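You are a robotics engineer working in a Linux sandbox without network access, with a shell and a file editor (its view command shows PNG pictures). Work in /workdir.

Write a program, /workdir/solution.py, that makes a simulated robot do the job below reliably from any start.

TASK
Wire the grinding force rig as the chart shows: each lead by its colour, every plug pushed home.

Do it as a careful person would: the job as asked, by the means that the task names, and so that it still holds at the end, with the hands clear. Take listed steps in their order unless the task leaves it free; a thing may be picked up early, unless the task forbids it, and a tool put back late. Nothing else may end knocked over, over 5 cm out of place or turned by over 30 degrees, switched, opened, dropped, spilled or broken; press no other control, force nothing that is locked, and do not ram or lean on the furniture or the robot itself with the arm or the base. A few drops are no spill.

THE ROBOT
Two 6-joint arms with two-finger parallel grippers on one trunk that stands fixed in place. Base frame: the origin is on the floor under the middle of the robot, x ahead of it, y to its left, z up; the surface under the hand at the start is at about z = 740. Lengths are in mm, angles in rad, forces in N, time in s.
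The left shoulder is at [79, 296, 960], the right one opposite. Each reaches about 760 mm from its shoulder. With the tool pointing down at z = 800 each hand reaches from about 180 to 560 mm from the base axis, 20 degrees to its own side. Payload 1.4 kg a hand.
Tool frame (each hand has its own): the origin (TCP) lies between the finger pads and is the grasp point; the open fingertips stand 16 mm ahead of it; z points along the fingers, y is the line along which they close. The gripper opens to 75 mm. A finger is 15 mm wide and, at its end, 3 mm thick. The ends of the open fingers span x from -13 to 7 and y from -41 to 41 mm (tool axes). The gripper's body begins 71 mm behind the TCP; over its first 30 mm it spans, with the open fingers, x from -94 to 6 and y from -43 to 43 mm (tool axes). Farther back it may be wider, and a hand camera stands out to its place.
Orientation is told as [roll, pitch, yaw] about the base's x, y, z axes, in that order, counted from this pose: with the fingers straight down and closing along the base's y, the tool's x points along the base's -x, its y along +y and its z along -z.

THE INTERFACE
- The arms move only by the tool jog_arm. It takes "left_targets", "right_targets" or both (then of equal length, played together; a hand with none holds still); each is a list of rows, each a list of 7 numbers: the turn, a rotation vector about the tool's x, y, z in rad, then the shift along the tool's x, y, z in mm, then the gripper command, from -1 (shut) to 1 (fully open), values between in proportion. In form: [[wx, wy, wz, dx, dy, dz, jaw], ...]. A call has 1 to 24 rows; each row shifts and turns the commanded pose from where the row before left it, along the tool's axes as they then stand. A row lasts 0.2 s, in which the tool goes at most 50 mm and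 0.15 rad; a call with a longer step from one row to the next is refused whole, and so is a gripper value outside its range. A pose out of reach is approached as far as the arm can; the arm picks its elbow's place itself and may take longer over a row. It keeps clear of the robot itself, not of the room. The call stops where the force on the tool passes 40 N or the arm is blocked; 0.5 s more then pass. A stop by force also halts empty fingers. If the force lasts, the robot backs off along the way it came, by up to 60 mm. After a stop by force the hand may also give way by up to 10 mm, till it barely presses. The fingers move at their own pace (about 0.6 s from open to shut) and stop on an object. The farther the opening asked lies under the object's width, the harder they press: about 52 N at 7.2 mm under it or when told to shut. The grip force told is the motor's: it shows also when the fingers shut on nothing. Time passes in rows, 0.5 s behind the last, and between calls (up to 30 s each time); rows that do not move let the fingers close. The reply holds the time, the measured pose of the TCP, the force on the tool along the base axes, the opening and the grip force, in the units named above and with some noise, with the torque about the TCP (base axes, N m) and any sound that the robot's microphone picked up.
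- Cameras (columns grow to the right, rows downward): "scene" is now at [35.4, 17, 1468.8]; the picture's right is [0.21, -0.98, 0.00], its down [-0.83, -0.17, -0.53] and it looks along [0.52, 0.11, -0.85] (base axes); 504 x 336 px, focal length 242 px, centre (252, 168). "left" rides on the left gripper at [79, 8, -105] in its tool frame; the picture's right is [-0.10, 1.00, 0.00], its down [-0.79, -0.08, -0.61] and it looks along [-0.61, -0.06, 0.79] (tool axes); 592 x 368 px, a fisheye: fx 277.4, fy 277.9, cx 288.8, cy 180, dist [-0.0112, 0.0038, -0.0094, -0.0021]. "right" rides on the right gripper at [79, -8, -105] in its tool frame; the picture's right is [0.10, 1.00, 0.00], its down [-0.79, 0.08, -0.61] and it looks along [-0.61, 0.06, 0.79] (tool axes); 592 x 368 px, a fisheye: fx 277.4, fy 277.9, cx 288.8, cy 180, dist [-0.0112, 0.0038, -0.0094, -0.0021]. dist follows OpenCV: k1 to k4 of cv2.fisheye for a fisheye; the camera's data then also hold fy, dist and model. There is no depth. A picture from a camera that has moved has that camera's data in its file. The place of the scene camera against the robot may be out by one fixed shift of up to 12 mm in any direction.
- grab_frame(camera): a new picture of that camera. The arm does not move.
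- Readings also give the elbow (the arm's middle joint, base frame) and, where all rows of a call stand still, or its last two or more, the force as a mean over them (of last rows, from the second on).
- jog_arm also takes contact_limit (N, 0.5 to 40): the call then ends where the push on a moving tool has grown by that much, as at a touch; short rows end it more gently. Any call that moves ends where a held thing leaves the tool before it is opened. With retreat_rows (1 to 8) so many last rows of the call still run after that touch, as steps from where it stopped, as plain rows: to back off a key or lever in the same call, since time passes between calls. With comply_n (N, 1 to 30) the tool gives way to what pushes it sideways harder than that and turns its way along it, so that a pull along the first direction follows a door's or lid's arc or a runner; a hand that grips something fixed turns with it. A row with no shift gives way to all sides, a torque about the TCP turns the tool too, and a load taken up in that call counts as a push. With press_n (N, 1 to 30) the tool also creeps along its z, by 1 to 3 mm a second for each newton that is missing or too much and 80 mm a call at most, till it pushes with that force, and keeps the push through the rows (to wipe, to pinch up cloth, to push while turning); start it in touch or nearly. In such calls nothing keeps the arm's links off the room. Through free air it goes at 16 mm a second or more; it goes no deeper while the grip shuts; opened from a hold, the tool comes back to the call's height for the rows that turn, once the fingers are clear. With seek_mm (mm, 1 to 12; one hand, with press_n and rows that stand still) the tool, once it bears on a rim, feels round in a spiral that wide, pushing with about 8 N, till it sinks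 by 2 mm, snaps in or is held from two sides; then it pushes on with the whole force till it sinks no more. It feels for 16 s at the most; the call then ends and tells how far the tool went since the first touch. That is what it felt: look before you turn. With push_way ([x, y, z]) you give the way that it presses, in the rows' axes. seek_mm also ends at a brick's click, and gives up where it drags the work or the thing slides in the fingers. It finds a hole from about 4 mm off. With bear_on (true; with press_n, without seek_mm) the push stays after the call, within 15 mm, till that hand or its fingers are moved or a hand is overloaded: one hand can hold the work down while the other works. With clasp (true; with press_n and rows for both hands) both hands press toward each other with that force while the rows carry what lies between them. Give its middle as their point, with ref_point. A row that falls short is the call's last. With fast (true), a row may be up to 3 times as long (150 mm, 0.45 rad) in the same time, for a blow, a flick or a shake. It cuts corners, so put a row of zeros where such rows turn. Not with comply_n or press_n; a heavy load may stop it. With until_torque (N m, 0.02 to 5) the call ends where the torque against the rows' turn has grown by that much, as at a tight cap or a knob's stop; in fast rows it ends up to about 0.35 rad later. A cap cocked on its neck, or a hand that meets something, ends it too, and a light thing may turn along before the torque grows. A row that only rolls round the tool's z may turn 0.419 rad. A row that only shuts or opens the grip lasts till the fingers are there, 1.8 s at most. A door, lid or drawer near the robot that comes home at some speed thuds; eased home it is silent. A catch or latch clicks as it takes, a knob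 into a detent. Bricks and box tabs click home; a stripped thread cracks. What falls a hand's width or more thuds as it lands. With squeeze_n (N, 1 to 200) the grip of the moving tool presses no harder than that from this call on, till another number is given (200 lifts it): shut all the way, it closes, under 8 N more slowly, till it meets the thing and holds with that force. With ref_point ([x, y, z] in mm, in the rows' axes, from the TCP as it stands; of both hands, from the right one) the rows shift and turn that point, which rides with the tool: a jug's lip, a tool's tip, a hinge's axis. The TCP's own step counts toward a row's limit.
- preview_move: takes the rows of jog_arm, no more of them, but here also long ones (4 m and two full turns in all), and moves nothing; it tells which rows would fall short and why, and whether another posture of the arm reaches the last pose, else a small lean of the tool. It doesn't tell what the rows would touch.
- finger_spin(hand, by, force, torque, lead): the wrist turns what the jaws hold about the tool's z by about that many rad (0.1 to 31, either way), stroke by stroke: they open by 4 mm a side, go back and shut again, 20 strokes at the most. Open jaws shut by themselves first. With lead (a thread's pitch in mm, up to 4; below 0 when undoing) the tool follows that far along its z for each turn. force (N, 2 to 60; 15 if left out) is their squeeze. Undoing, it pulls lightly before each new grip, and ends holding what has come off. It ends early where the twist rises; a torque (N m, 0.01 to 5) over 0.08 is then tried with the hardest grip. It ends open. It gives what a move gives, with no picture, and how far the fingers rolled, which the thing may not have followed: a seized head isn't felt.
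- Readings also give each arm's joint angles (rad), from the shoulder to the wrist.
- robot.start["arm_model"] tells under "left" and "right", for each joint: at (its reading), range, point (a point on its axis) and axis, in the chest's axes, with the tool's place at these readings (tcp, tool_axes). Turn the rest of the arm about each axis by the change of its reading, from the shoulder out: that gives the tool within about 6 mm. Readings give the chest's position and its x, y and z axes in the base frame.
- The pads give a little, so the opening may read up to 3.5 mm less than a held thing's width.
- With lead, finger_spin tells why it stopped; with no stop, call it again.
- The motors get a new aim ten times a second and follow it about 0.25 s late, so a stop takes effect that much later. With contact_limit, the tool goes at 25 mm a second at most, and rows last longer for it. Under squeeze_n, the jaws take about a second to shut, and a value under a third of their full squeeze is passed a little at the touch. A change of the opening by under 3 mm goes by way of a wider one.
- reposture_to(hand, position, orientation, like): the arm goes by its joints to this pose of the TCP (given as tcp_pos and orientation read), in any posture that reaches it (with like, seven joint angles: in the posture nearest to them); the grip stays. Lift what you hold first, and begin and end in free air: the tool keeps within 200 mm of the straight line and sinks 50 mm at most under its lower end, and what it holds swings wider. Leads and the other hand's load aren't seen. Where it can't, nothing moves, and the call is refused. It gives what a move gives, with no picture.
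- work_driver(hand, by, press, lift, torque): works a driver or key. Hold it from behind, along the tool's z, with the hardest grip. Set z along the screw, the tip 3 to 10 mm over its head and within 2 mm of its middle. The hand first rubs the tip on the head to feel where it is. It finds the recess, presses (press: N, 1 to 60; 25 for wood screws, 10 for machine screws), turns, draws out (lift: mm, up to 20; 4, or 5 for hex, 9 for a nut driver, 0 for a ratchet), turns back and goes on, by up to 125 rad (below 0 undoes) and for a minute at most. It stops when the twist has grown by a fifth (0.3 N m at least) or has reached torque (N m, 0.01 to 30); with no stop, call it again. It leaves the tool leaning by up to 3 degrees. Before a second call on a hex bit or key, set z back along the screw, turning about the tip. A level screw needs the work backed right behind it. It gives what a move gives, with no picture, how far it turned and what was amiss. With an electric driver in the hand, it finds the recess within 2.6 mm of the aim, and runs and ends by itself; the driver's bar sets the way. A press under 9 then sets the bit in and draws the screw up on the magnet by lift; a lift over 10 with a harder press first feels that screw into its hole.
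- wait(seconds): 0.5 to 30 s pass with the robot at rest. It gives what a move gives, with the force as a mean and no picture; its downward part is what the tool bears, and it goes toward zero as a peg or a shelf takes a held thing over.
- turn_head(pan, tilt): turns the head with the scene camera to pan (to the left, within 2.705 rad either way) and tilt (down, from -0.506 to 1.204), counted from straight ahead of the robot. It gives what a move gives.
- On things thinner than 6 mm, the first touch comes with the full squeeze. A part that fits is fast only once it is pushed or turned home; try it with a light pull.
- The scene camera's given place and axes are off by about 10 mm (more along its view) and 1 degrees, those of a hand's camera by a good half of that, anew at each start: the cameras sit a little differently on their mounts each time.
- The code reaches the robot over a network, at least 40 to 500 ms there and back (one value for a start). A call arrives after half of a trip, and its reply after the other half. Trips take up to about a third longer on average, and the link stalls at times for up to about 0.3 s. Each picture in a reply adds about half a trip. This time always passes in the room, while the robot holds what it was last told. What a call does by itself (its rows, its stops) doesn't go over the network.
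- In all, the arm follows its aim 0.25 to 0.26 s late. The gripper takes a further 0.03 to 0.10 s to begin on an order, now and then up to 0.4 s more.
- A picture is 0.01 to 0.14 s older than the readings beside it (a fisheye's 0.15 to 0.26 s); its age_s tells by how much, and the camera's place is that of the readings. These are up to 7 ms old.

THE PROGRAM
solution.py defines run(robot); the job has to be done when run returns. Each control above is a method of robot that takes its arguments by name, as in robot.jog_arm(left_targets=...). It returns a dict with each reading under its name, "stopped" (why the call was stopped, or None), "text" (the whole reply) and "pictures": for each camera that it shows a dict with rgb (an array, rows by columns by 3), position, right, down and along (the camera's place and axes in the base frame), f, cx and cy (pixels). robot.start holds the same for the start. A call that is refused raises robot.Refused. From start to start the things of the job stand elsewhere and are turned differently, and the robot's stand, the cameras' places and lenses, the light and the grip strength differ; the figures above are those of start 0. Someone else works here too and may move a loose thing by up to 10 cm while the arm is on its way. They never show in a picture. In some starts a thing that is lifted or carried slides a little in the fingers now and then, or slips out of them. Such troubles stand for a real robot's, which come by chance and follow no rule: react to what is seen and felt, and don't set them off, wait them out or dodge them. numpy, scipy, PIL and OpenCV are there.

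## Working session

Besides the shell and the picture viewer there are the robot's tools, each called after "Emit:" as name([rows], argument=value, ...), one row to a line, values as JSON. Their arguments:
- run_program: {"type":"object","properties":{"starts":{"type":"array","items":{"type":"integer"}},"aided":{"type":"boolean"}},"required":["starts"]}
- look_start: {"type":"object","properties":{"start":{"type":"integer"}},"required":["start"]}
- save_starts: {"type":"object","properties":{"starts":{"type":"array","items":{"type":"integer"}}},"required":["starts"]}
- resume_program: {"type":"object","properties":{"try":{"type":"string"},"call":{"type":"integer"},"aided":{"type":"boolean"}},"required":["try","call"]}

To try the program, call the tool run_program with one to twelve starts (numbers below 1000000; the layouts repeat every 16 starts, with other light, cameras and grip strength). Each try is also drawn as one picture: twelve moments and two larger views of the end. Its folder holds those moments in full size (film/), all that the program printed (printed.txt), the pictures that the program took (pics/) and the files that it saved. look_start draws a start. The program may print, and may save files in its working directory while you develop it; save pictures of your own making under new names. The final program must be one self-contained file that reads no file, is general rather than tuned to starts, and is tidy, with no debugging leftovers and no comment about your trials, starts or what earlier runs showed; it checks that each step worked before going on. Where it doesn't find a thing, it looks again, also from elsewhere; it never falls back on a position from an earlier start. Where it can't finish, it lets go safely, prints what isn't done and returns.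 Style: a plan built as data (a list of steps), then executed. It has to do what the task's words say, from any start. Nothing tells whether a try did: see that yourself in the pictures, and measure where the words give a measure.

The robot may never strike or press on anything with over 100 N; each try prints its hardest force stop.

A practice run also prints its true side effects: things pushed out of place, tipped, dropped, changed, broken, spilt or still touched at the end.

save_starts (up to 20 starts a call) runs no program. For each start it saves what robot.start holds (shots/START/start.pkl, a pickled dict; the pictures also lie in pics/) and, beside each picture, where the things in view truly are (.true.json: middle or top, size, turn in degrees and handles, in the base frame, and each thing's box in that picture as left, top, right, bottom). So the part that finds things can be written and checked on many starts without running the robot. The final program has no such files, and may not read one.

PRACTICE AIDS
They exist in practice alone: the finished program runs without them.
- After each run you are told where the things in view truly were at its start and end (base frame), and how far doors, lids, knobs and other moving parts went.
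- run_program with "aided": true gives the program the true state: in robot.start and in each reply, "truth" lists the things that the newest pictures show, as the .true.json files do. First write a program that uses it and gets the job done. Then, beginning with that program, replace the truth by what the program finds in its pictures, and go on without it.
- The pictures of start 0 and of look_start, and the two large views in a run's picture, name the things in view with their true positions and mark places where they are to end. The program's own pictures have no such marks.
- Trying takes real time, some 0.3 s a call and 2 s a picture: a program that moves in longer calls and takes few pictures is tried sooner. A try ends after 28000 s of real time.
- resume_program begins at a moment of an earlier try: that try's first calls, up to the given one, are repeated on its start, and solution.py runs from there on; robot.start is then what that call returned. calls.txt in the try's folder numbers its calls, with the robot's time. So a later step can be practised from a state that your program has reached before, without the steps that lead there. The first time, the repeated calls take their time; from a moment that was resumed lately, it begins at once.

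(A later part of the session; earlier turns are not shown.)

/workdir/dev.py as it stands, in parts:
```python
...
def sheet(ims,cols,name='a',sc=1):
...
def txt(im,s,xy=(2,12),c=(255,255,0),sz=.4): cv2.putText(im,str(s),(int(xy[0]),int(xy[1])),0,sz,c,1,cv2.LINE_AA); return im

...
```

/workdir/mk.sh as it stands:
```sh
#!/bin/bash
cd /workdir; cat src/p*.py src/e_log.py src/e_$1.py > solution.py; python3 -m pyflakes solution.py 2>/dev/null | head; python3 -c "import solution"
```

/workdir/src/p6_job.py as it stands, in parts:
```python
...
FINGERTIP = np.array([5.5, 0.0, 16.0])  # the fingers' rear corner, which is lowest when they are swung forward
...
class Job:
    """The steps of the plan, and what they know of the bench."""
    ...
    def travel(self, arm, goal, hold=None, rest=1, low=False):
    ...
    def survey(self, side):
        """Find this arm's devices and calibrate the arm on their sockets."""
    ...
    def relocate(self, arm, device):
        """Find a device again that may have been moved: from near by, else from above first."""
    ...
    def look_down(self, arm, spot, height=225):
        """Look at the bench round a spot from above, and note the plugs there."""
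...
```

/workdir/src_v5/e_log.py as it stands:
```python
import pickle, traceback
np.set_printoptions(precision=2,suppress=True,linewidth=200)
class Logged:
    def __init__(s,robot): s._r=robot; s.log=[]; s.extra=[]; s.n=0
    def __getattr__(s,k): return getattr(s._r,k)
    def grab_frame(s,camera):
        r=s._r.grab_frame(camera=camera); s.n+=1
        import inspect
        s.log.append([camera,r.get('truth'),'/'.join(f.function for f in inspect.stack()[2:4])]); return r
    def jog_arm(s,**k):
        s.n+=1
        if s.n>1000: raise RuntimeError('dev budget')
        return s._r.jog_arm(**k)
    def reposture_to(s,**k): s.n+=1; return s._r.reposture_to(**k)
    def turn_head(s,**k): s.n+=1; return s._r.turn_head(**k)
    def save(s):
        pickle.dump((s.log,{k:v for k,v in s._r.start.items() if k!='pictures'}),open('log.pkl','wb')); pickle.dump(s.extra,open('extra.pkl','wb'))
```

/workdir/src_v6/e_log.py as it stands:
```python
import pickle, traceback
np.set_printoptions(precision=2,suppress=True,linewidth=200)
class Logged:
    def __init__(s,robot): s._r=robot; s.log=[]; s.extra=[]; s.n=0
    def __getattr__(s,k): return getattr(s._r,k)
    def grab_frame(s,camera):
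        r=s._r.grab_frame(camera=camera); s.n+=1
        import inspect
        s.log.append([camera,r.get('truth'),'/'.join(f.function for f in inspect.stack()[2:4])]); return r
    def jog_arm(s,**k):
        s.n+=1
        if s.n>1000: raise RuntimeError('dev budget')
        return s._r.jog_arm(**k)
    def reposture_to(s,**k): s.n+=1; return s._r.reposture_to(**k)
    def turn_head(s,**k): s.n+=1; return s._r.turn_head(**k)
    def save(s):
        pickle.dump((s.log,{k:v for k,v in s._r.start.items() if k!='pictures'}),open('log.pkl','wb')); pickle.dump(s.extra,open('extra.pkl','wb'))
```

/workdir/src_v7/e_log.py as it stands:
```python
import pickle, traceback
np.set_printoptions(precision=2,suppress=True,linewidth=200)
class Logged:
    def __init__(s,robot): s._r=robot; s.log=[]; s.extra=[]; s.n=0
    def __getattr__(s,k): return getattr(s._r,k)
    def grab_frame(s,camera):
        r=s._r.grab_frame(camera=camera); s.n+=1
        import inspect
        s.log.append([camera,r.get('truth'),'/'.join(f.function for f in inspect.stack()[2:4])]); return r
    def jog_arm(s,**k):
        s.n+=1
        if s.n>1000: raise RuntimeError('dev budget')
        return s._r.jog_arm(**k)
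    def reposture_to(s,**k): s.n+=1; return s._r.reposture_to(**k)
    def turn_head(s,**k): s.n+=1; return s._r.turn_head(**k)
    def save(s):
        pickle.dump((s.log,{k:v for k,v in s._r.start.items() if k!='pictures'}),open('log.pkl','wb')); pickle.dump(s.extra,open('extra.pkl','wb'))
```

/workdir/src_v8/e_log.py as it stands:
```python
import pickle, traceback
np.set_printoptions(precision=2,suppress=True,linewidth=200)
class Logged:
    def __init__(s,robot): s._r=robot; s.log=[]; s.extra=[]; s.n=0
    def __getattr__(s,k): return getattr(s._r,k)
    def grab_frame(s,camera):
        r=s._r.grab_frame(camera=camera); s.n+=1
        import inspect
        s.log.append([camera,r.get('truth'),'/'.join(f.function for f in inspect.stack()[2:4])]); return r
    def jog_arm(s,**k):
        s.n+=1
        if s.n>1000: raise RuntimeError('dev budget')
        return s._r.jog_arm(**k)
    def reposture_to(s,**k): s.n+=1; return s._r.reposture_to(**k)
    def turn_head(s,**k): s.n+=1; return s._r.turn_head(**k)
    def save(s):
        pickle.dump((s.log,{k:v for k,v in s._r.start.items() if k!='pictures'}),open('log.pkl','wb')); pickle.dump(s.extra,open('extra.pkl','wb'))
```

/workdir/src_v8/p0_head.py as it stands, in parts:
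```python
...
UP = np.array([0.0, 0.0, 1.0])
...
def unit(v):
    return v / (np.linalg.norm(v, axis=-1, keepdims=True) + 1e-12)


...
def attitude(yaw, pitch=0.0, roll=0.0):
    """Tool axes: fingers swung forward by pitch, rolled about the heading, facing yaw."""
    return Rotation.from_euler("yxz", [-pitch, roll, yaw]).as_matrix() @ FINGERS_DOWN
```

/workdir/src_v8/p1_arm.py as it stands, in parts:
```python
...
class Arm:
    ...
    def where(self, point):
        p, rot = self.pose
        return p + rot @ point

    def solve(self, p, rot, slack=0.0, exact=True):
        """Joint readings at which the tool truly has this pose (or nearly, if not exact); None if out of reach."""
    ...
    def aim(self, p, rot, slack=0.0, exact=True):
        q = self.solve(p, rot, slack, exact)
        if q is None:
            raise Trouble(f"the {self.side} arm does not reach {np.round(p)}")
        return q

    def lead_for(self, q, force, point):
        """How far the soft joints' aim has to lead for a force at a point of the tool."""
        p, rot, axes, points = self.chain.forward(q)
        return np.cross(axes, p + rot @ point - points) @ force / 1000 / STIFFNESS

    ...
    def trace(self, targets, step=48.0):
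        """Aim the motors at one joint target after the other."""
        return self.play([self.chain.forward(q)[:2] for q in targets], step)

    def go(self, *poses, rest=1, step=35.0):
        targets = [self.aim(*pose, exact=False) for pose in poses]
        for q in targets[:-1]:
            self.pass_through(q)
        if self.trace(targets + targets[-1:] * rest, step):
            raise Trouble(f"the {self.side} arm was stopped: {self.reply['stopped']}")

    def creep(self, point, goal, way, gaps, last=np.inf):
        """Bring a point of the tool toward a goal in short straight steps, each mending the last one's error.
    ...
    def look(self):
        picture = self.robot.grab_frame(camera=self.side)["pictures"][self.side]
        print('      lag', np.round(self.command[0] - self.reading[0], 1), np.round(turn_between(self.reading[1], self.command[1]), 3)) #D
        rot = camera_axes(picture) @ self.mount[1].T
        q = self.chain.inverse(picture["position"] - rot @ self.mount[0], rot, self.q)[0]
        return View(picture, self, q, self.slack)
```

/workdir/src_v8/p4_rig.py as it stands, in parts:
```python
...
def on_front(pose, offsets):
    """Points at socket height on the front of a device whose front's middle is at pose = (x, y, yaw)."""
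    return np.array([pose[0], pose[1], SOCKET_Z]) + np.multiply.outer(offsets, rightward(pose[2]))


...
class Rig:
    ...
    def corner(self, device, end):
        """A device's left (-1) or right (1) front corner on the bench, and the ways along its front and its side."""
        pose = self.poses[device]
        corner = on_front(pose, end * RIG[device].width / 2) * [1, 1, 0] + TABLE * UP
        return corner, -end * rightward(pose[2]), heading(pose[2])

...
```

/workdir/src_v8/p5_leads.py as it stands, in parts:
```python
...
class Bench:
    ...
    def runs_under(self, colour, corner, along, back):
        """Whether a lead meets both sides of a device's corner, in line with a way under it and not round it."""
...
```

Emit:
run_program(starts=[4], aided=true)

```text
start 4: the program ran to its end; ended at 73 s after 71 calls; force stops 0; side effects: none; picture: runs/083_start4/film.png
truly, at the start (base frame, mm): red lead middle [523.0, 335.0, 742.0]; red plug middle [565.0, 536.0, 746.0], turned -11.0 degrees; red plug middle [481.0, 135.0, 746.0], turned -12.0 degrees; green lead middle [419.0, 265.0, 742.0]; green plug middle [420.0, 469.0, 746.0], turned 0.0 degrees; green plug middle [418.0, 60.0, 746.0], turned 0.0 degrees; blue lead middle [354.0, 337.0, 742.0]; blue plug middle [392.0, 538.0, 746.0], turned -11.0 degrees; blue plug middle [315.0, 136.0, 746.0], turned -11.0 degrees; white lead middle [350.0, -122.0, 742.0]; white plug middle [343.0, 22.0, 746.0], turned 3.0 degrees; white plug middle [358.0, -267.0, 746.0], turned 3.0 degrees; yellow lead middle [385.0, -54.0, 742.0]; yellow plug middle [375.0, 90.0, 746.0], turned 4.0 degrees; yellow plug middle [394.0, -199.0, 746.0], turned 4.0 degrees; logger middle [576.0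, -83.0, 782.0], turned -87.0 degrees
truly, at the end (base frame, mm): red lead middle [523.0, 335.0, 742.0]; red plug middle [565.0, 536.0, 746.0], turned -12.0 degrees; red plug middle [481.0, 135.0, 746.0], turned -12.0 degrees; green lead middle [419.0, 265.0, 742.0]; green plug middle [420.0, 469.0, 746.0], turned 0.0 degrees; green plug middle [418.0, 60.0, 746.0], turned 0.0 degrees; blue lead middle [354.0, 337.0, 742.0]; blue plug middle [392.0, 538.0, 746.0], turned -11.0 degrees; blue plug middle [315.0, 136.0, 746.0], turned -11.0 degrees; white lead middle [350.0, -122.0, 742.0]; white plug middle [343.0, 22.0, 746.0], turned 3.0 degrees; white plug middle [358.0, -267.0, 746.0], turned 3.0 degrees; yellow lead middle [385.0, -54.0, 742.0]; yellow plug middle [375.0, 90.0, 746.0], turned 4.0 degrees; yellow plug middle [394.0, -199.0, 746.0], turned 4.0 degrees; force plate middle [607.0, 389.0, 790.0], turned -56.0 degrees
```

```bash
cd /workdir; cp solution_v8.py solution.py; cat $(ls -d runs/*_start4 | tail -1)/trace.txt | tail -62 | cut -c1-240
```

```text
      lag [-0.2 -0.2  0.5] [ 0.   -0.01 -0.  ]
      lag [ 0.7 -0.9 -0.8] [0.01 0.   0.  ]
      lag [ 3.2  1.2 -0.4] [-0.   -0.01 -0.  ]
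      lag [-1.2 -1.   0.2] [ 0. -0.  0.]
      lag [ 0.7 -0.6 -1.9] [ 0.    0.01 -0.  ]
      lag [-2.1 -1.8  1.7] [ 0.   -0.   -0.01]
      lag [ 0.7 -1.2 -1.4] [ 0.01 -0.    0.01]
      lag [-0.6 -2.1 -2.9] [-0.    0.01 -0.  ]
left 8 14 [0.41 0.51 0.64 0.72] {'force plate': array([560.23, 355.63,   0.57]), 'amplifier': array([526.12, 121.57,  -0.01])}
[[-2.58309, 3.01942], [-1.53589, 2.05949], [0.0, 0.0], [0.03491, 3.05433], [-1.53589, 1.53589], [0.03491, 3.10669], [-2.05949, 2.05949]]
Grasp(yaw=np.float64(-0.9968594966548439), pitch=0.65, roll=np.float64(0.05), opening=36, floor=820.0) [-0.37  0.94  1.02  0.92  0.93 -1.28]
   down 0 0 0.4 -2 [-0.3  0.1  0.3] [-0.59 -1.82 -7.14] 0.2
   down 0 0 0.4 -2 [4.9 3.9 3. ] [ -8.38  -4.13 -10.09] 0.2
width 20.9
      lag [ -9.5  -4.6 -10. ] [-0.01  0.04 -0.01]
call 30
      lag [4.7 1.3 5.3] [ 0.01 -0.03 -0.01]
  k [ 0.01  1.04  0.64 80.  ] | [ 0.56 -0.44  1.53] 0.016 [-2.    0.14 -2.7 ] 20.5 None 9 [([607.0, 388.0, 790.0], -56.0, 1)]
      lag [10.1  2.9 11.3] [ 0.01 -0.05 -0.01]
  k [  0.02   2.13   1.31 163.64] | [ 0.88 -0.78  1.99] 0.022 [-2.71  0.87 -4.4 ] 20.2 None 10 [([607.0, 388.0, 790.0], -56.0, 1)]
      lag [14.7  4.8 17.3] [ 0.01 -0.08 -0.01]
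  k [  0.03   3.21   1.98 247.27] | [ 1.15 -0.63  2.85] 0.037 [-3.65  0.5  -3.8 ] 20.2 None 11 [([607.0, 388.0, 790.0], -56.0, 1)]
      lag [19.3  6.5 23.8] [ 0.01 -0.1  -0.01]
  k [  0.04   4.3    2.65 330.91] | [ 1.3  -0.67  3.24] 0.044 [-4.26  0.7  -5.3 ] 20.2 None 12 [([607.0, 388.0, 790.0], -56.0, 1)]
      lag [23.3  8.3 30.3] [ 0.01 -0.13 -0.01]
  k [  0.05   5.39   3.32 414.55] | [ 1.62 -0.49  3.64] 0.056 [-5.2  -0.62 -6.4 ] 20.2 None 13 [([607.0, 388.0, 790.0], -56.0, 1)]
      lag [27.2  9.7 36.7] [ 0.01 -0.15 -0.01]
  k [  0.05   6.48   3.99 498.18] | [ 2.11 -0.54  4.05] 0.064 [-5.35 -0.01 -7.1 ] 19.8 None 14 [([607.0, 388.0, 790.0], -56.0, 1)]
      lag [30.9 10.8 42.9] [ 0.01 -0.17 -0.  ]
  k [  0.06   7.56   4.65 581.82] | [ 2.25 -0.76  4.69] 0.077 [-8.49 -0.13 -8.5 ] 19.8 None 15 [([607.0, 388.0, 791.0], -56.0, 1)]
      lag [34.2 11.3 49.7] [ 0.02 -0.2  -0.  ]
  k [  0.07   8.65   5.32 665.45] | [ 3.21 -1.2   4.84] 0.088 [-8.49 -0.49 -9.3 ] 19.8 None 16 [([607.0, 389.0, 790.0], -56.0, 1)]
      lag [37.1 12.4 56.1] [ 0.02 -0.22 -0.  ]
  k [  0.08   9.74   5.99 749.09] | [ 3.65 -1.11  5.13] 0.099 [-14.32  -0.69 -11.1 ] 20.2 None 17 [([607.0, 389.0, 791.0], -56.0, 1)]
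      lag [40.  13.5 61.8] [ 0.02 -0.24  0.  ]
  k [  0.09  10.83   6.66 832.73] | [ 3.82 -1.2   6.1 ] 0.111 [-12.13  -0.58 -12.2 ] 20.2 None 18 [([607.0, 389.0, 791.0], -56.0, 1)]
      lag [42.  14.4 68.2] [ 0.02 -0.26  0.  ]
  k [  0.1   11.91   7.33 916.36] | [ 4.59 -0.75  6.29] 0.118 [-12.03  -1.11 -12.2 ] 20.2 None 19 [([607.0, 389.0, 791.0], -56.0, 1)]
      lag [42.4 13.6 73. ] [ 0.01 -0.27  0.  ]
  k [   0.11   13.      8.   1000.  ] | [ 7.29 -1.01  7.69] 0.122 [-16.63  -0.99 -12.8 ] 20.2 None 20 [([607.0, 389.0, 791.0], -56.0, 1)]
      lag [46.7 17.5 76.8] [ 0.03 -0.3   0.  ]
  k [   0.11   13.      9.   1000.  ] | [ 7.6  -1.13  7.43] 0.124 [-13.88  -0.64 -13.9 ] 20.2 None 21 [([607.0, 389.0, 791.0], -56.0, 1)]
      lag [51.  21.6 80.2] [ 0.05 -0.32  0.  ]
  k [   0.11   13.     10.   1000.  ] | [ 7.9  -1.05  7.61] 0.123 [-13.37  -0.31 -14.1 ] 20.2 None 22 [([607.0, 389.0, 791.0], -56.0, 1)]
      ! 59 stopped in row 2 (left hand): the arm was blocked; the commanded pose is now the measured one
      lag [0. 0. 0.] [0. 0. 0.]
  k [   0.11   13.     11.   1000.  ] | [ 7.7  -1.17  3.46] 0.128 [0.83 0.18 0.5 ] 20.2 stopped in row 2 (left hand): the arm was blocked; the commanded pose is now the measured one 23 [([607.0, 389.0, 790.0], -56.0, 1)]
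      lag [0. 0. 0.] [0. 0. 0.]
  eased [ 7.7  -1.17  3.46] [-0.05  0.12  0.01] 20.2 [([607.0, 389.0, 790.0], -56.0, 1)]
   relocate force plate
      lag [-1.7 -0.1 -6.1] [ 0.01  0.03 -0.  ]
      lag [-1.9  0.6 -0.8] [ 0.01  0.01 -0.01]
      lag [0.6 0.3 0.6] [ 0.01  0.01 -0.01]
   moved [-0.64  1.74  0.02]
      lag [-2.7  1.4 -7.1] [0.01 0.03 0.01]
DONE True pose [-0.64  1.74  0.02] corner -1.7964904505070178 -0.8914444289823291 pic 28
```

```bash
cd /workdir; cat > src/e_push.py <<'E'
def _exp(robot):
    job=Job(robot); job.survey('left'); rig=job.rig; dev='force plate'; end=-1
    arm=job.arms['left']
    first=rig.poses[dev].copy(); corner,along,back=c0=rig.corner(dev,end)
    pose=rig.poses[dev]
    spot=on_front(pose,0.0)+45*back+41*UP
    tip=FINGERTIP; arm.opening=0.0
    rot0=attitude(pose[2]+0.05,1.31)
    q=arm.solve(spot-rot0@tip,rot0); print(q,'lead',arm.lead_for(q,32*back,tip))
    slant=unit(back-UP)
    job.travel(arm,(spot-36*slant-rot0@tip,rot0))
    print(arm.creep(tip,spot,slant,(26,18,11,5,1,-3,-7)),arm.force); arm.look()
    p0=arm.where(tip); print(p0-spot,'call',robot.n); assert not arm.cut_short
    def at(force):
        q=arm.aim(p0+2*back-rot0@tip,rot0,arm.slack,exact=False)
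        return q+arm.lead_for(q,force*back+0.1*max(force-10,0)*UP,tip)
    def plate(): return [(t['centre'],t['yaw'],t['tilt']) for t in robot.log[-1][1] or [] if t['name'] in('force plate',)]
    for f in (4,8,12,15,18,21,23,25,27,28,29,30,31,32,33,34,35,36):
        stop=arm.trace([at(f)]*2); arm.look(); e=arm.where(tip)-p0
        print('  push',f,stop,np.array([e@back,e@along,e[2]]),arm.force,round(-arm.force@back,1),len(robot.log)-1,plate())
        if stop: f=0; break
        if e@back>6+0.22*f or -arm.force@back>36: break
    if f: arm.trace([at(f*k) for k in np.linspace(0.95,0,14)])
    p,rot=arm.pose
    arm.go((p-20*back+5*UP,rot),(p+50*UP-30*back,rot),step=15); arm.opening=75.0
    job.relocate(arm,dev)
    c=rig.corner(dev,-1)[0]-c0[0]
    u=job.look_down(arm,rig.corner(dev,-1)[0]+6*UP).runs_under('red',*rig.corner(dev,-1))
    print('DONE',u,'pose',rig.poses[dev]-first,'corner',c@c0[1],c@c0[2],'pic',len(robot.log)-1)
def run(robot):
    robot=Logged(robot); import sys; robot.out=sys.stdout;  sys.stdout=open('trace.txt','w',buffering=1)
    try: _exp(robot)
    except Exception: traceback.print_exc()
    robot.save(); sys.stdout=robot.out
E
./mk.sh push
```

```text
(no output)
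```

Emit:
run_program(starts=[4], aided=true)

```text
start 4: the program ran to its end; ended at 66 s after 65 calls; force stops 0; side effects: none; picture: runs/084_start4/film.png
truly, at the start (base frame, mm): red lead middle [523.0, 335.0, 742.0]; red plug middle [565.0, 536.0, 746.0], turned -11.0 degrees; red plug middle [481.0, 135.0, 746.0], turned -12.0 degrees; green lead middle [419.0, 265.0, 742.0]; green plug middle [420.0, 469.0, 746.0], turned 0.0 degrees; green plug middle [418.0, 60.0, 746.0], turned 0.0 degrees; blue lead middle [354.0, 337.0, 742.0]; blue plug middle [392.0, 538.0, 746.0], turned -11.0 degrees; blue plug middle [315.0, 136.0, 746.0], turned -11.0 degrees; white lead middle [350.0, -122.0, 742.0]; white plug middle [343.0, 22.0, 746.0], turned 3.0 degrees; white plug middle [358.0, -267.0, 746.0], turned 3.0 degrees; yellow lead middle [385.0, -54.0, 742.0]; yellow plug middle [375.0, 90.0, 746.0], turned 4.0 degrees; yellow plug middle [394.0, -199.0, 746.0], turned 4.0 degrees; logger middle [576.0, -83.0, 782.0], turned -87.0 degrees
truly, at the end (base frame, mm): red lead middle [523.0, 335.0, 742.0]; red plug middle [565.0, 536.0, 746.0], turned -12.0 degrees; red plug middle [481.0, 135.0, 746.0], turned -12.0 degrees; green lead middle [419.0, 265.0, 742.0]; green plug middle [420.0, 469.0, 746.0], turned 0.0 degrees; green plug middle [418.0, 60.0, 746.0], turned 0.0 degrees; blue lead middle [354.0, 337.0, 742.0]; blue plug middle [392.0, 538.0, 746.0], turned -11.0 degrees; blue plug middle [315.0, 136.0, 746.0], turned -11.0 degrees; white lead middle [350.0, -122.0, 742.0]; white plug middle [343.0, 22.0, 746.0], turned 3.0 degrees; white plug middle [358.0, -267.0, 746.0], turned 3.0 degrees; yellow lead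 middle [385.0, -54.0, 742.0]; yellow plug middle [375.0, 90.0, 746.0], turned 4.0 degrees; yellow plug middle [394.0, -199.0, 746.0], turned 4.0 degrees; force plate middle [607.0, 389.0, 790.0], turned -56.0 degrees
```

```bash
cd /workdir; cp solution_v8.py solution.py; cat $(ls -d runs/*_start4 | tail -1)/trace.txt | tail -52 | cut -c1-240
```

```text
      lag [-0.9 -0.4 -0.2] [-0.   -0.01  0.  ]
      lag [ 1.4 -0.6 -1. ] [0.01 0.   0.  ]
      lag [ 2.6  1.2 -1.3] [-0. -0. -0.]
      lag [-0.4 -0.9  1.3] [ 0.01 -0.    0.  ]
      lag [ 0.5 -1.2 -2.5] [0. 0. 0.]
      lag [-2.1 -1.7  2.2] [ 0.   -0.   -0.01]
      lag [ 0.7 -0.9 -1.8] [0.01 0.   0.  ]
      lag [-0.9 -1.6 -3.2] [0.   0.01 0.  ]
left 8 14 [0.36 0.43 0.53 0.73] {'force plate': array([560.21, 356.01,   0.58]), 'amplifier': array([526.34, 121.81,  -0.01])}
[ 0.03  0.73  2.12 -1.03  2.19  0.24] lead [-0.09 -0.04 -0.11 -0.27  0.04  0.01]
(np.float64(3.1323507183921304), np.float64(1.5113074173569447)) [-7.1 -2.9  2.9]
      lag [ 2.4  3.  -6.8] [-0.    0.01 -0.  ]
[ 3.38  1.7  -1.71] call 26
      lag [ 8.   7.3 12.9] [ 0.   -0.04  0.01]
  push 4 None [ 0.41 -0.38  0.95] [-5.4 -1.8  0.6] 5.5 9 [([607.0, 388.0, 790.0], -56.0, 1)]
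      lag [13.6 13.4 26.9] [ 0.   -0.1   0.03]
  push 8 None [ 0.94 -0.75  1.51] [-6.5 -5.1 -0.2] 8.2 10 [([607.0, 388.0, 790.0], -56.0, 1)]
      lag [18.7 19.6 42.7] [ 0.   -0.15  0.04]
  push 12 None [ 1.71 -1.25  2.18] [-9.4 -6.  -0.9] 11.2 11 [([607.0, 388.0, 790.0], -56.0, 1)]
      lag [22.3 24.4 56.1] [-0.   -0.2   0.06]
  push 15 None [ 2.31 -1.52  2.63] [-12.6  -7.5  -0.7] 14.6 12 [([607.0, 388.0, 791.0], -56.0, 1)]
      lag [25.  28.4 68.8] [ 0.   -0.25  0.06]
  push 18 None [ 3.67 -2.41  4.05] [-15.1  -7.8  -2.3] 16.9 13 [([607.0, 389.0, 791.0], -56.0, 1)]
      lag [27.6 33.3 82.6] [ 0.   -0.3   0.07]
  push 21 None [ 4.02 -2.83  4.34] [-16.6  -9.7  -2.4] 19.2 14 [([607.0, 389.0, 791.0], -56.0, 1)]
      lag [28.9 36.7 91.6] [ 0.   -0.33  0.09]
  push 23 None [ 4.42 -2.82  4.82] [-16.8 -11.4  -3.1] 20.3 15 [([607.0, 389.0, 791.0], -56.0, 1)]
      lag [ 29.7  39.7 100.5] [ 0.01 -0.36  0.09]
  push 25 None [ 4.96 -3.22  5.29] [-18.  -12.   -3.5] 21.6 16 [([607.0, 389.0, 791.0], -56.0, 1)]
      lag [ 30.5  43.2 109.8] [ 0.01 -0.39  0.1 ]
  push 27 None [ 5.16 -3.31  5.55] [-20.5 -12.8  -2.8] 24.2 17 [([607.0, 389.0, 791.0], -56.0, 1)]
      lag [ 30.7  44.7 114.5] [ 0.01 -0.41  0.1 ]
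  push 28 None [ 5.43 -3.51  5.72] [-20.3 -13.9  -3.3] 24.6 18 [([607.0, 389.0, 791.0], -56.0, 1)]
      lag [ 30.7  46.5 118.9] [ 0.01 -0.42  0.11]
  push 29 None [ 5.76 -3.43  6.06] [-20.9 -13.6  -3.2] 24.9 19 [([607.0, 389.0, 791.0], -56.0, 1)]
      lag [ 30.8  48.  123.6] [ 0.01 -0.44  0.11]
  push 30 None [ 6.   -3.61  6.15] [-22.  -14.6  -3.1] 26.4 20 [([607.0, 389.0, 791.0], -56.0, 1)]
      lag [ 30.8  49.6 128.2] [ 0.01 -0.46  0.12]
  push 31 None [ 6.18 -3.68  6.32] [-21.9 -14.8  -3.9] 26.4 21 [([607.0, 389.0, 791.0], -56.0, 1)]
      lag [ 30.4  50.9 132.3] [ 0.01 -0.47  0.12]
  push 32 None [ 6.95 -3.93  6.89] [-23.  -14.8  -2.7] 27.3 22 [([608.0, 389.0, 791.0], -56.0, 2)]
      ! 55 stopped in row 2 (left hand): the arm was blocked (hand on something outside); the commanded pose is now the measured one
      lag [0. 0. 0.] [0. 0. 0.]
  push 33 stopped in row 2 (left hand): the arm was blocked (hand on something outside); the commanded pose is now the measured one [1.15 0.26 1.2 ] [-4.2 -2.8  0.4] 5.0 23 [([607.0, 389.0, 790.0], -56.0, 1)]
   relocate force plate
      lag [-3.4 -5.6 -6.1] [-0.01  0.04 -0.01]
      lag [-2.  -3.8  1.5] [-0.    0.02 -0.01]
      lag [-0.8 -3.4  2. ] [ 0.    0.02 -0.02]
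   moved [-1.3   1.6   0.01]
      lag [-2.4 -3.  -6.9] [ 0.01  0.05 -0.01]
DONE True pose [-1.3   1.6   0.01] corner -2.0473083013118547 -0.8576189092307387 pic 27
```

```bash
cd /workdir; grep -v "   lag" runs/067_start4/trace.txt | tail -22 | cut -c1-200;  grep "   lag" runs/067_start4/trace.txt | tail -22 | head -19; cat > t_v.py <<'E'
from dev import *
fs=sorted(glob.glob('runs/067_start4/pics/*_left.png'))[-22:-4]
print(fs)
ims=[txt(np.ascontiguousarray(cv2.imread(f)[::-1,::-1,::-1][120:250,230:400]),f[-12:-9]) for f in fs[::2]]
sheet(ims,3,sc=3)
E
python3 t_v.py
```

```text
limits [[-2.58 -1.54  0.74 -1.54  0.03 -2.06]
 [ 3.02  2.06  2.86  1.54  3.11  2.06]] lead [-0.07 -0.08 -0.12 -0.43  0.09  0.  ]
 down 4 5.851545403877481 [ 0.4 -0.5  1.4]
(np.float64(1.1174900224842017), np.float64(0.2557627113060847))
[ 3.96  2.87 -0.11]
  pull 2 push 0 7.5 [ 2.8  5.  -1.4] 12.2 None | [-0. -0. -0.] [-4.3 -0.9  1.9] 22 [([607.0, 388.0, 790.0], -56.0, 1), [372.0, 190.0, 755.0]]
  pull 2 push 0 8.4 [ 4.2  4.6 -0.9] 12.2 None | [ 0.05 -0.08 -0.01] [-3.6 -1.1  1.6] 23 [([607.0, 388.0, 790.0], -56.0, 1), [372.0, 189.0, 759.0]]
  pull 5 push 0 10.5 [ 4.7  4.6 -0.6] 11.9 None | [ 0.05 -0.04 -0.01] [-3.3 -1.6  2.2] 24 [([607.0, 388.0, 790.0], -56.0, 1), [372.0, 188.0, 761.0]]
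  pull 8 push 0 14.5 [ 7.8  9.1 -2.2] 11.9 None | [ 0.12 -0.14 -0.04] [-4.6 -1.6  2.4] 25 [([607.0, 388.0, 790.0], -56.0, 1), [371.0, 185.0, 759.0]]
  pull 8 push 0 15.1 [ 6.9  8.7 -1.8] 11.9 None | [ 0.18 -0.1  -0.05] [-3.5 -1.6  2.1] 26 [([607.0, 388.0, 790.0], -56.0, 1), [371.0, 185.0, 761.0]]
  pull 8 push 5 15.6 [ 7.2  7.8 -1.8] 11.9 None | [ 1.52 -0.69  1.28] [-6.9 -3.6  0.3] 27 [([607.0, 389.0, 790.0], -56.0, 1), [369.0, 185.0, 760.0]]
  pull 8 push 10 19.0 [ 4.5  4.8 -1.4] 11.9 None | [ 3.26 -1.65  3.23] [-11.   -5.4  -0.8] 28 [([607.0, 389.0, 790.0], -56.0, 1), [366.0, 182.0, 758.0]]
  pull 8 push 10 20.2 [ 7.2  7.6 -1.7] 11.9 None | [ 3.26 -1.65  3.23] [-10.5  -5.6  -0.1] 29 [([607.0, 389.0, 790.0], -56.0, 1), [366.0, 183.0, 759.0]]
  pull 8 push 15 21.9 [ 6.1  7.9 -2.8] 11.9 None | [ 4.6  -1.96  5.37] [-14.6  -7.6  -1.9] 30 [([607.0, 389.0, 791.0], -56.0, 1), [363.0, 182.0, 759.0]]
  pull 8 push 17 23.1 [ 7.8  8.2 -1.1] 11.9 None | [ 5.2  -1.9   6.43] [-15.8  -9.   -1.2] 31 [([607.0, 389.0, 791.0], -56.0, 1), [363.0, 181.0, 759.0]]
  pull 8 push 19 24.7 [ 6.1  9.1 -1.4] 11.9 None | [ 6.17 -2.08  7.53] [-18.  -10.6  -2.2] 32 [([607.0, 389.0, 791.0], -56.0, 1), [360.0, 180.0, 759.0]]
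  pull 8 push 21 28.8 [ 5.6  8.6 -1.7] 11.5 None | [ 7.16 -2.16  9.52] [-20.  -11.2  -1.7] 33 [([607.0, 389.0, 791.0], -56.0, 1), [358.0, 178.0, 759.0]]
  pull 8 push 21 29.3 [ 6.5  7.5 -1.4] 11.9 None | [ 7.32 -2.15  9.76] [-20.3 -12.5  -0.8] 34 [([607.0, 389.0, 791.0], -56.0, 1), [358.0, 177.0, 761.0]]
  pull 8 push 23 33.8 [ 5.9  8.2 -1.2] 11.9 None | [ 69.42 -16.57 143.13] [-0.8  0.8 -0.9] 35 [([606.0, 388.0, 790.0], -55.0, 1), [355.0, 173.0, 758.0]]
   relocate force plate
   moved [-0.23  0.33  0.01]
DONE True pose [-0.23  0.33  0.01] corner -0.39734857131307494 -0.7988367947262236 pic 39
      lag [-4.5 -1.6  3.4] [-0.    0.    0.01]
      lag [ 0.2 -0.6 -3.9] [-0.01  0.01  0.  ]
      lag [2.2 3.6 8.1] [ 0.02 -0.01 -0.01]
      lag [ 0.7  2.2 -5.1] [ 0.01  0.01 -0.  ]
      lag [ 0.7  2.2 -5.1] [ 0.01  0.01 -0.  ]
      lag [ 0.7  2.1 -5.1] [ 0.01  0.01 -0.  ]
      lag [ 0.7  2.1 -5.1] [ 0.01  0.01 -0.  ]
      lag [ 0.7  2.  -5.1] [ 0.01  0.01 -0.  ]
      lag [ 0.6  2.  -5.1] [ 0.01  0.01 -0.  ]
      lag [10.7  9.5 19. ] [ 0.01 -0.07  0.02]
      lag [19.9 18.2 44.1] [ 0.01 -0.16  0.05]
      lag [19.9 18.2 44.1] [ 0.01 -0.16  0.05]
      lag [28.8 28.4 78.6] [ 0.02 -0.28  0.08]
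      lag [31.1 32.5 92.5] [ 0.03 -0.33  0.09]
      lag [ 32.7  36.2 106.4] [ 0.03 -0.38  0.1 ]
      lag [ 33.6  40.1 119.5] [ 0.03 -0.42  0.11]
      lag [ 33.5  40.1 119.4] [ 0.03 -0.42  0.11]
      lag [-0.5 -0.3  3. ] [ 0.   -0.02  0.01]
      lag [-0.1 -1.1 -2.4] [0.01 0.   0.  ]
['runs/067_start4/pics/016_left.png', 'runs/067_start4/pics/019_left.png', 'runs/067_start4/pics/022_left.png', 'runs/067_start4/pics/086_left.png', 'runs/067_start4/pics/088_left.png', 'runs/067_start4/pics/090_left.png', 'runs/067_start4/pics/093_left.png', 'runs/067_start4/pics/095_left.png', 'runs/067_start4/pics/097_left.png', 'runs/067_start4/pics/100_left.png', 'runs/067_start4/pics/104_left.png', 'runs/067_start4/pics/106_left.png', 'runs/067_start4/pics/109_left.png', 'runs/067_start4/pics/112_left.png', 'runs/067_start4/pics/116_left.png', 'runs/067_start4/pics/119_left.png', 'runs/067_start4/pics/121_left.png', 'runs/067_start4/pics/125_left.png']
```

View /workdir/v/a.png

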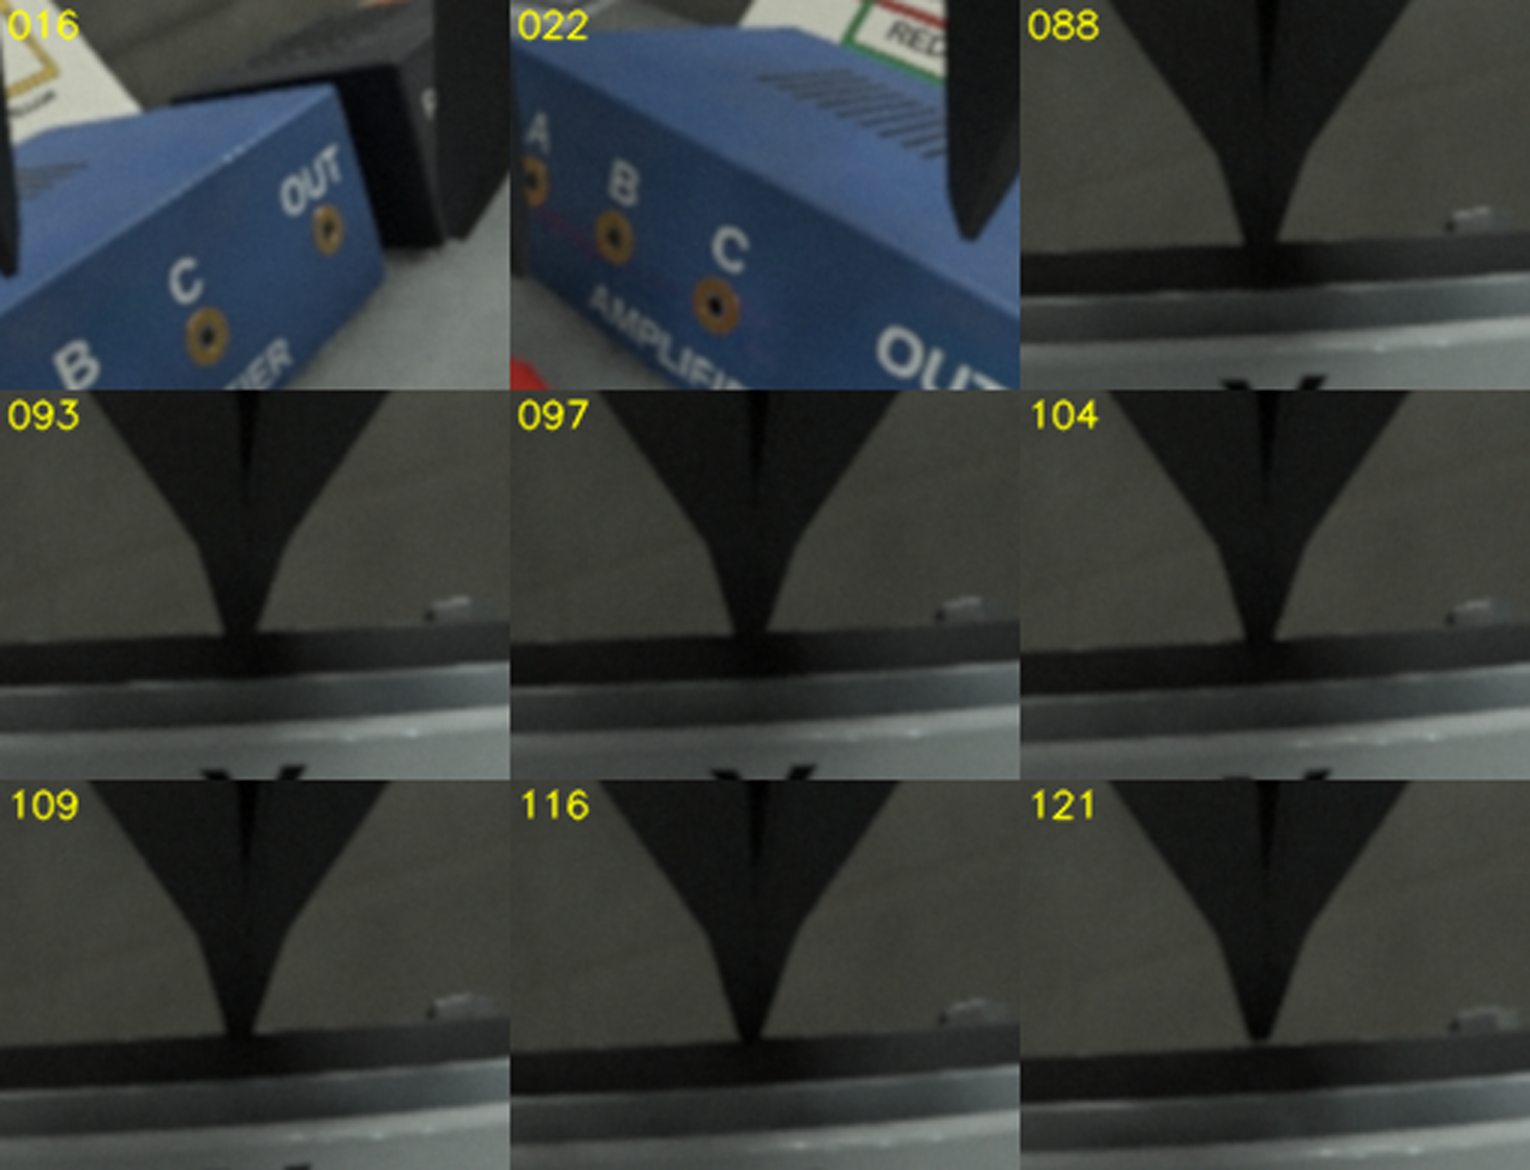

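```bash
cd /workdir; cp src_v8/p6_job.py src/p6_job.py; diff -rq src src_v8; cat src/p2_view.py src/p3_rings.py; cat runs/059_start90/printed.txt | head -20; cat t_90.py t_exp.py
```

```text
Only in src: e_grip.py
Only in src: e_one.py
Only in src: e_push.py
Only in src: e_pv2.py
Only in src: e_two.py

# ---------------------------------------------------------------- cameras

def camera_axes(picture):
    return Rotation.from_matrix(np.array([picture[k] for k in ("right", "down", "along")]).T).as_matrix()


def white_balanced(rgb):
    """The picture without its colour cast, taking the bench and the wall for grey."""
    pixels = rgb[::3, ::3].reshape(-1, 3)
    pixels = pixels[(pixels.min(1) > 35) & (pixels.max(1) < 235) & (pixels.max(1) < 1.5 * pixels.min(1))]
    if not len(pixels):
        return rgb
    return rgb / np.median(pixels / pixels.mean(1, keepdims=True), 0)


class View:
    """A hand camera's picture, with its fisheye lens and the joints that it was taken at."""

    def __init__(self, picture, arm, q, slack):
        self.rgb = white_balanced(np.asarray(picture["rgb"], np.float32))
        self.focal = np.array([picture["f"], picture["fy"]])
        self.centre = np.array([picture["cx"], picture["cy"]])
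        self.dist = picture["dist"]
        self.arm, self.q, self.slack, self.opening = arm, q, slack, arm.width
        self.update()

    def update(self):
        """Place the camera by the arm's latest calibration."""
        self.place, self.axes = self.arm.camera_pose(self.q, self.slack, self.arm.errors)

    def stretch(self, angle):
        return 1 + sum(k * angle ** (2 * n + 2) for n, k in enumerate(self.dist))

    def lens(self, points):
        """Pixels of points given in the camera's own axes."""
        side = np.linalg.norm(points[..., :2], axis=-1, keepdims=True) + 1e-9
        angle = np.minimum(np.arctan2(side, points[..., 2:]), 1.4)
        return points[..., :2] / side * angle * self.stretch(angle) * self.focal + self.centre

    def pixels(self, points):
        return self.lens((points - self.place) @ self.axes)

    def rays(self, pixels):
        """Unit directions of pixels in the base frame."""
        xy = (pixels - self.centre) / self.focal
        angle = bent = np.linalg.norm(xy, axis=-1, keepdims=True)
        for _ in range(8):
            angle = bent / self.stretch(angle)
        return np.concatenate([unit(xy) * np.sin(angle), np.cos(angle)], -1) @ self.axes.T

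    def on_plane(self, pixels, point, normal):
        rays = self.rays(pixels)
        return self.place + rays * ((point - self.place) @ normal / (rays @ normal))[..., None]

    def shows(self, points, margin=4):
        pixels = self.pixels(points)
        inside = ((pixels > margin) & (pixels < np.array(self.rgb.shape[1::-1]) - 1 - margin)).all(-1)
        return inside & (unit(points - self.place) @ self.axes[:, 2] > 0.55)

    def sample(self, points, image=None):
        """The picture's (or a same-sized image's) values at a two-dimensional array of points."""
        pixels = self.pixels(points).astype(np.float32)
        return cv2.remap(self.rgb if image is None else image, pixels[..., 0], pixels[..., 1], cv2.INTER_LINEAR)

    def fingers(self):
        """Mask of the pixels that the hand's own fingers cover."""
        mask = np.zeros(self.rgb.shape[:2], np.float32)
        place, axes = self.arm.camera_mount(self.arm.errors)
        for side, sections in product((-1, 1), (FINGER[:2], FINGER[1:])):
            points = np.array([[x, side * (self.opening / 2 + y), z] for z, front, thick in sections
                               for x in (5.5, front) for y in (0, thick)])
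            fill_hull(mask, self.lens((points - place) @ axes))
        return mask


def fill_hull(mask, pixels):
    cv2.fillConvexPoly(mask, cv2.convexHull(np.round(pixels).astype(np.int32)), 1.0)


def plane_grid(origin, across, down, columns, rows):
    return origin + columns[None, :, None] * across + rows[:, None, None] * down


def outline(pixels, corner, shape, fine=4):
    """Soft mask of the pixels' convex hull, in a window of this shape that begins at corner."""
    mask = np.zeros((shape[0] * fine, shape[1] * fine), np.uint8)
    hull = cv2.convexHull(np.round(((pixels - corner + 0.5) * fine - 0.5) * 16).astype(np.int32))
    cv2.fillConvexPoly(mask, hull, 255, cv2.LINE_8, 4)
    return cv2.resize(mask, shape[::-1], interpolation=cv2.INTER_AREA).astype(np.float32) / 255


def peak(scores):
    """Column and row of the highest score, to a fraction of a step."""
    row, column = np.clip(np.unravel_index(scores.argmax(), scores.shape), 1, np.array(scores.shape) - 2)

    def vertex(a, b, c):
        return np.clip((a - c) / (2 * (a - 2 * b + c) - 1e-9), -1, 1)

    return np.array([column + vertex(*scores[row, column - 1:column + 2]),
                     row + vertex(*scores[row - 1:row + 2, column])])


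# ---------------------------------------------------------------- finding sockets

Ring = namedtuple("Ring", "pixel device")
CIRCLE = np.linspace(0, 2 * np.pi, 12, endpoint=False)


def ring_colours(view, centres, yaw, scale=1.0):
    """Colours of the hole, the brass and the panel round each centre, on an upright panel facing yaw."""
    spokes = np.cos(CIRCLE)[:, None] * rightward(yaw) + np.sin(CIRCLE)[:, None] * UP
    radii = np.array([0.7, 1.8, 5.5, 6.5, 7.5, 10.8, 12.0]) * scale
    colours = view.sample(centres[:, None] + (radii[:, None, None] * spokes).reshape(-1, 3))
    colours = colours.reshape(len(centres), len(radii), len(CIRCLE), 3) + 4
    return colours[:, :2].mean((1, 2)), colours[:, 2:5].mean(1), colours[:, 5:].mean(1)


def brassiness(colour):
    red, green, blue = np.moveaxis(colour, -1, 0)
    return np.minimum(red, 2.6 * green - 0.8 * red) - blue


def ring_score(hole, brass, panel):
    """High for a dark hole in a whole, even ring of brass that stands out from its panel."""
    level = brass[..., 0].mean(1)
    whole = np.sort(brassiness(brass), 1)[:, :4].mean(1) / level
    dark = (np.sort(brass[..., 0], 1)[:, :4].mean(1) - hole[:, 0]) / level
    distinct = np.median(brassiness(brass) - brassiness(panel), 1) / level
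    return np.minimum(np.minimum(whole, 1.3 * dark), 1.3 * distinct)


def device_of(view, point, yaw):
    """Which device a ring belongs to, by the colour of the panel beside it."""
    beside = plane_grid(point, rightward(yaw), -UP, np.array([-22, -19, -16, 16, 19, 22]), np.arange(-4, 13, 4))
    red, _, blue = np.median(view.sample(beside), (0, 1)) + 4
    brass = ring_colours(view, point[None], yaw)[1][..., 0].mean()
    if red > 2.0 * blue:
        return "heat probe"
    if blue > 1.35 * red:
        return "amplifier"
    return "force plate" if blue > 0.72 * brass else "logger"


def ring_middle(view, point, yaw, radius=9.5):
    """Pixel of the exact middle of the ring seen about at a point: where it is most symmetric."""
    steps = np.arange(-14, 14.01, 0.5)
    patch = view.sample(plane_grid(point, rightward(yaw), -UP, steps, steps))
    patch = cv2.GaussianBlur(np.dstack([patch[..., 0], 1.5 * brassiness(patch)]), (0, 0), 1.0)
    y, x = np.mgrid[-19:20, -19:20]
    inside = np.hypot(x, y) <= 2 * radius

    def lopsided(shift):
        part = [cv2.getRectSubPix(patch[..., c], (39, 39), (28 + shift[0], 28 + shift[1])) for c in (0, 1)]
        part = np.dstack(part)
        return ((part - part[::-1, ::-1])[inside] ** 2).mean()

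    shift = minimize(lopsided, [0, 0], method="Nelder-Mead", bounds=[(-5, 5)] * 2,
                     options={"initial_simplex": [[0, 0], [1, 0], [0, 1]], "xatol": 0.03, "fatol": 1e9}).x / 2
    return view.pixels(point + shift[0] * rightward(yaw) - shift[1] * UP)


def ring_near(view, point, yaw, reach):
    """Pixel of the free ring that lies within reach of a point of its panel, or None."""
    steps = np.arange(-reach, reach + 0.1)
    centres = plane_grid(point, rightward(yaw), -UP, steps, steps).reshape(-1, 3)
    scores = ring_score(*ring_colours(view, centres, yaw))
    view.ring_score = scores.max() #D
    return ring_middle(view, centres[scores.argmax()], yaw, 6.0) if scores.max() > 0.15 else None


def find_rings(view):
    """Every free socket that a hand camera's picture shows."""
    red = np.log(view.rgb[..., 0] + 12)
    spots = []
    for size in (1.3, 2.2, 3.6):
        dip = cv2.GaussianBlur(red, (0, 0), 2 * size) - cv2.GaussianBlur(red, (0, 0), size)
        spots.append(np.argwhere((dip > 0.025) & (dip == cv2.dilate(dip, np.ones((5, 5)))))[:, ::-1])
    spots = np.vstack(spots).astype(float)
    spots = spots[view.rays(spots)[:, 2] < -0.1]
    centres = view.on_plane(spots, SOCKET_Z * UP, UP)
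    centres = centres[np.linalg.norm(centres - view.place, axis=1) < 480]
    if not len(centres):
        return []
    yaws = (-0.4, 0.0, 0.4)
    scores = np.array([np.max([ring_score(*ring_colours(view, centres, yaw, scale)) for scale in (0.86, 1, 1.16)], 0)
                       for yaw in yaws])
    rings, taken = [], []
    for k in np.argsort(-scores.max(0)):
        if scores[:, k].max() < 0.17:
            break
        if all(np.linalg.norm(centres[k] - other) > 22 for other in taken):
            yaw = yaws[scores[:, k].argmax()]
            taken.append(centres[k])
            rings.append(Ring(ring_middle(view, centres[k], yaw), device_of(view, centres[k], yaw)))
    return rings


def find_fingertips(views):
    """Each open finger's tip: its place in the tool frame and its pixel, the same in all these views."""
    light = np.quantile([np.log(view.rgb.max(2) + 10) for view in views], 0.7, axis=0).astype(np.float32)
    place, axes = views[0].arm.mount
    tips, slack = [], 30
    for side in (-1, 1):
        wedge = np.array([[x, side * (37.5 + y), z] for z, front, thick in FINGER[:2]
                          for x in (5.5, front) for y in (0, thick)])
        pixels = views[0].lens((wedge - place) @ axes)
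        left, top = np.round(pixels[0]).astype(int) - [15, 8]
        shape = cv2.GaussianBlur(outline(pixels, [left, top], (27, 31)), (0, 0), 0.9)
        window = light[top - slack:top + 27 + slack, left - slack:left + 31 + slack]
        scores = cv2.matchTemplate(window, -shape, cv2.TM_CCOEFF_NORMED)
        if scores.max() > 0.8:
            tips.append((wedge[0], pixels[0] + peak(scores) - slack))
    return tips

survey left: not found: amplifier, force plate
survey left: not found: amplifier, force plate
survey left: not found: amplifier, force plate
Not done: the red lead is not in socket X of the force plate.
Not done: the red lead is not in socket B of the amplifier.
Not done: the green lead is not in socket Y of the force plate.
Not done: the green lead is not in socket C of the amplifier.
Not done: the blue lead is not in socket Z of the force plate.
Not done: the blue lead is not in socket A of the amplifier.
from dev import *
import dev
wb=dev.white_balanced
ims=[]
for g in (1,2,3,4.5):
    dev.white_balanced=lambda rgb:(255*(wb(rgb).clip(0,255)/255)**g).astype(np.float32)
    try:
        job,pic=replay('059_start90','left',(4,6,9,11,14,16)); print(g,job.rig.poses)
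    except Exception as e: print(g,'fail',e); job=None
    st=pickle.load(open('shots/90/start.pkl','rb')); rb=Fake(); rb.start=st; arm=Arm(rb,'left')
    for n in (4,6,51):
        p=loadpic(f'runs/059_start90/pics/{n:03d}_left.png'); rot=camera_axes(p)@arm.mount[1].T
        arm.pass_through(arm.chain.inverse(p['position']-rot@arm.mount[0],rot,arm.chain.home)[0]); v=View(p,arm,arm.q,arm.slack)
        print('  ',n,[r.device for r in find_rings(v)])
        if g in(2,4.5): ims.append(up(v))
sheet(ims,3,sc=.9)
from dev import *
seen={}
for d in glob.glob('runs/*_start*')+glob.glob('shots/*'):
    s=int(re.findall(r'\d+',d)[-1])
    if s in seen or not os.path.exists(d+'/pics/000_left.png'): continue
    row=[]
    for c in ('left','right','scene'):
        im=cv2.imread(f'{d}/pics/000_{c}.png'); g=im[60:-20,120:-120].reshape(-1,3)
        row+= [np.median(g.mean(1)), (g.min(1)>245).mean()*100]
    seen[s]=row
A=np.array([[s]+r for s,r in seen.items()]); print(len(A))
print(A[np.argsort(-np.maximum(A[:,1],A[:,3]))][:8].round(0)); print(A[np.argsort(np.minimum(A[:,1],A[:,3]))][:5].round(0))
print(np.percentile(A[:,[1,3]],[5,25,50,75,95]))
```

```bash
cd /workdir; ls runs/059_start90/pics | grep png | head -60 | tr '\n' ' '; cat > t_v.py <<'E'
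from dev import *
fs=sorted(glob.glob('runs/059_start90/pics/*_left.png'))[:12]
ims=[txt(np.ascontiguousarray(cv2.imread(f)[::-1,::-1,::-1]),f[-12:-9]) for f in fs]
sheet(ims,3,sc=0.95)
E
python3 t_v.py
```

```text
000_left.png 000_right.png 000_scene.png 004_left.png 006_left.png 009_left.png 011_left.png 014_left.png 016_left.png 019_left.png 021_left.png 024_left.png 026_left.png 029_left.png 031_left.png 034_left.png 036_left.png 039_left.png 041_left.png 044_left.png 046_left.png 049_left.png 051_left.png 054_left.png 058_right.png 060_right.png 063_right.png 065_right.png 068_right.png 070_right.png 073_right.png 075_right.png 078_right.png 080_right.png 083_right.png 085_right.png 088_right.png 090_right.png 093_right.png 103_right.png 108_right.png 112_right.png 128_right.png 130_right.png 133_right.png 151_right.png 154_right.png 164_right.png 169_right.png 173_right.png 189_right.png 191_right.png 193_right.png 196_right.png 205_right.png 210_right.png 214_right.png 229_right.png 231_right.png 233_right.png 
```

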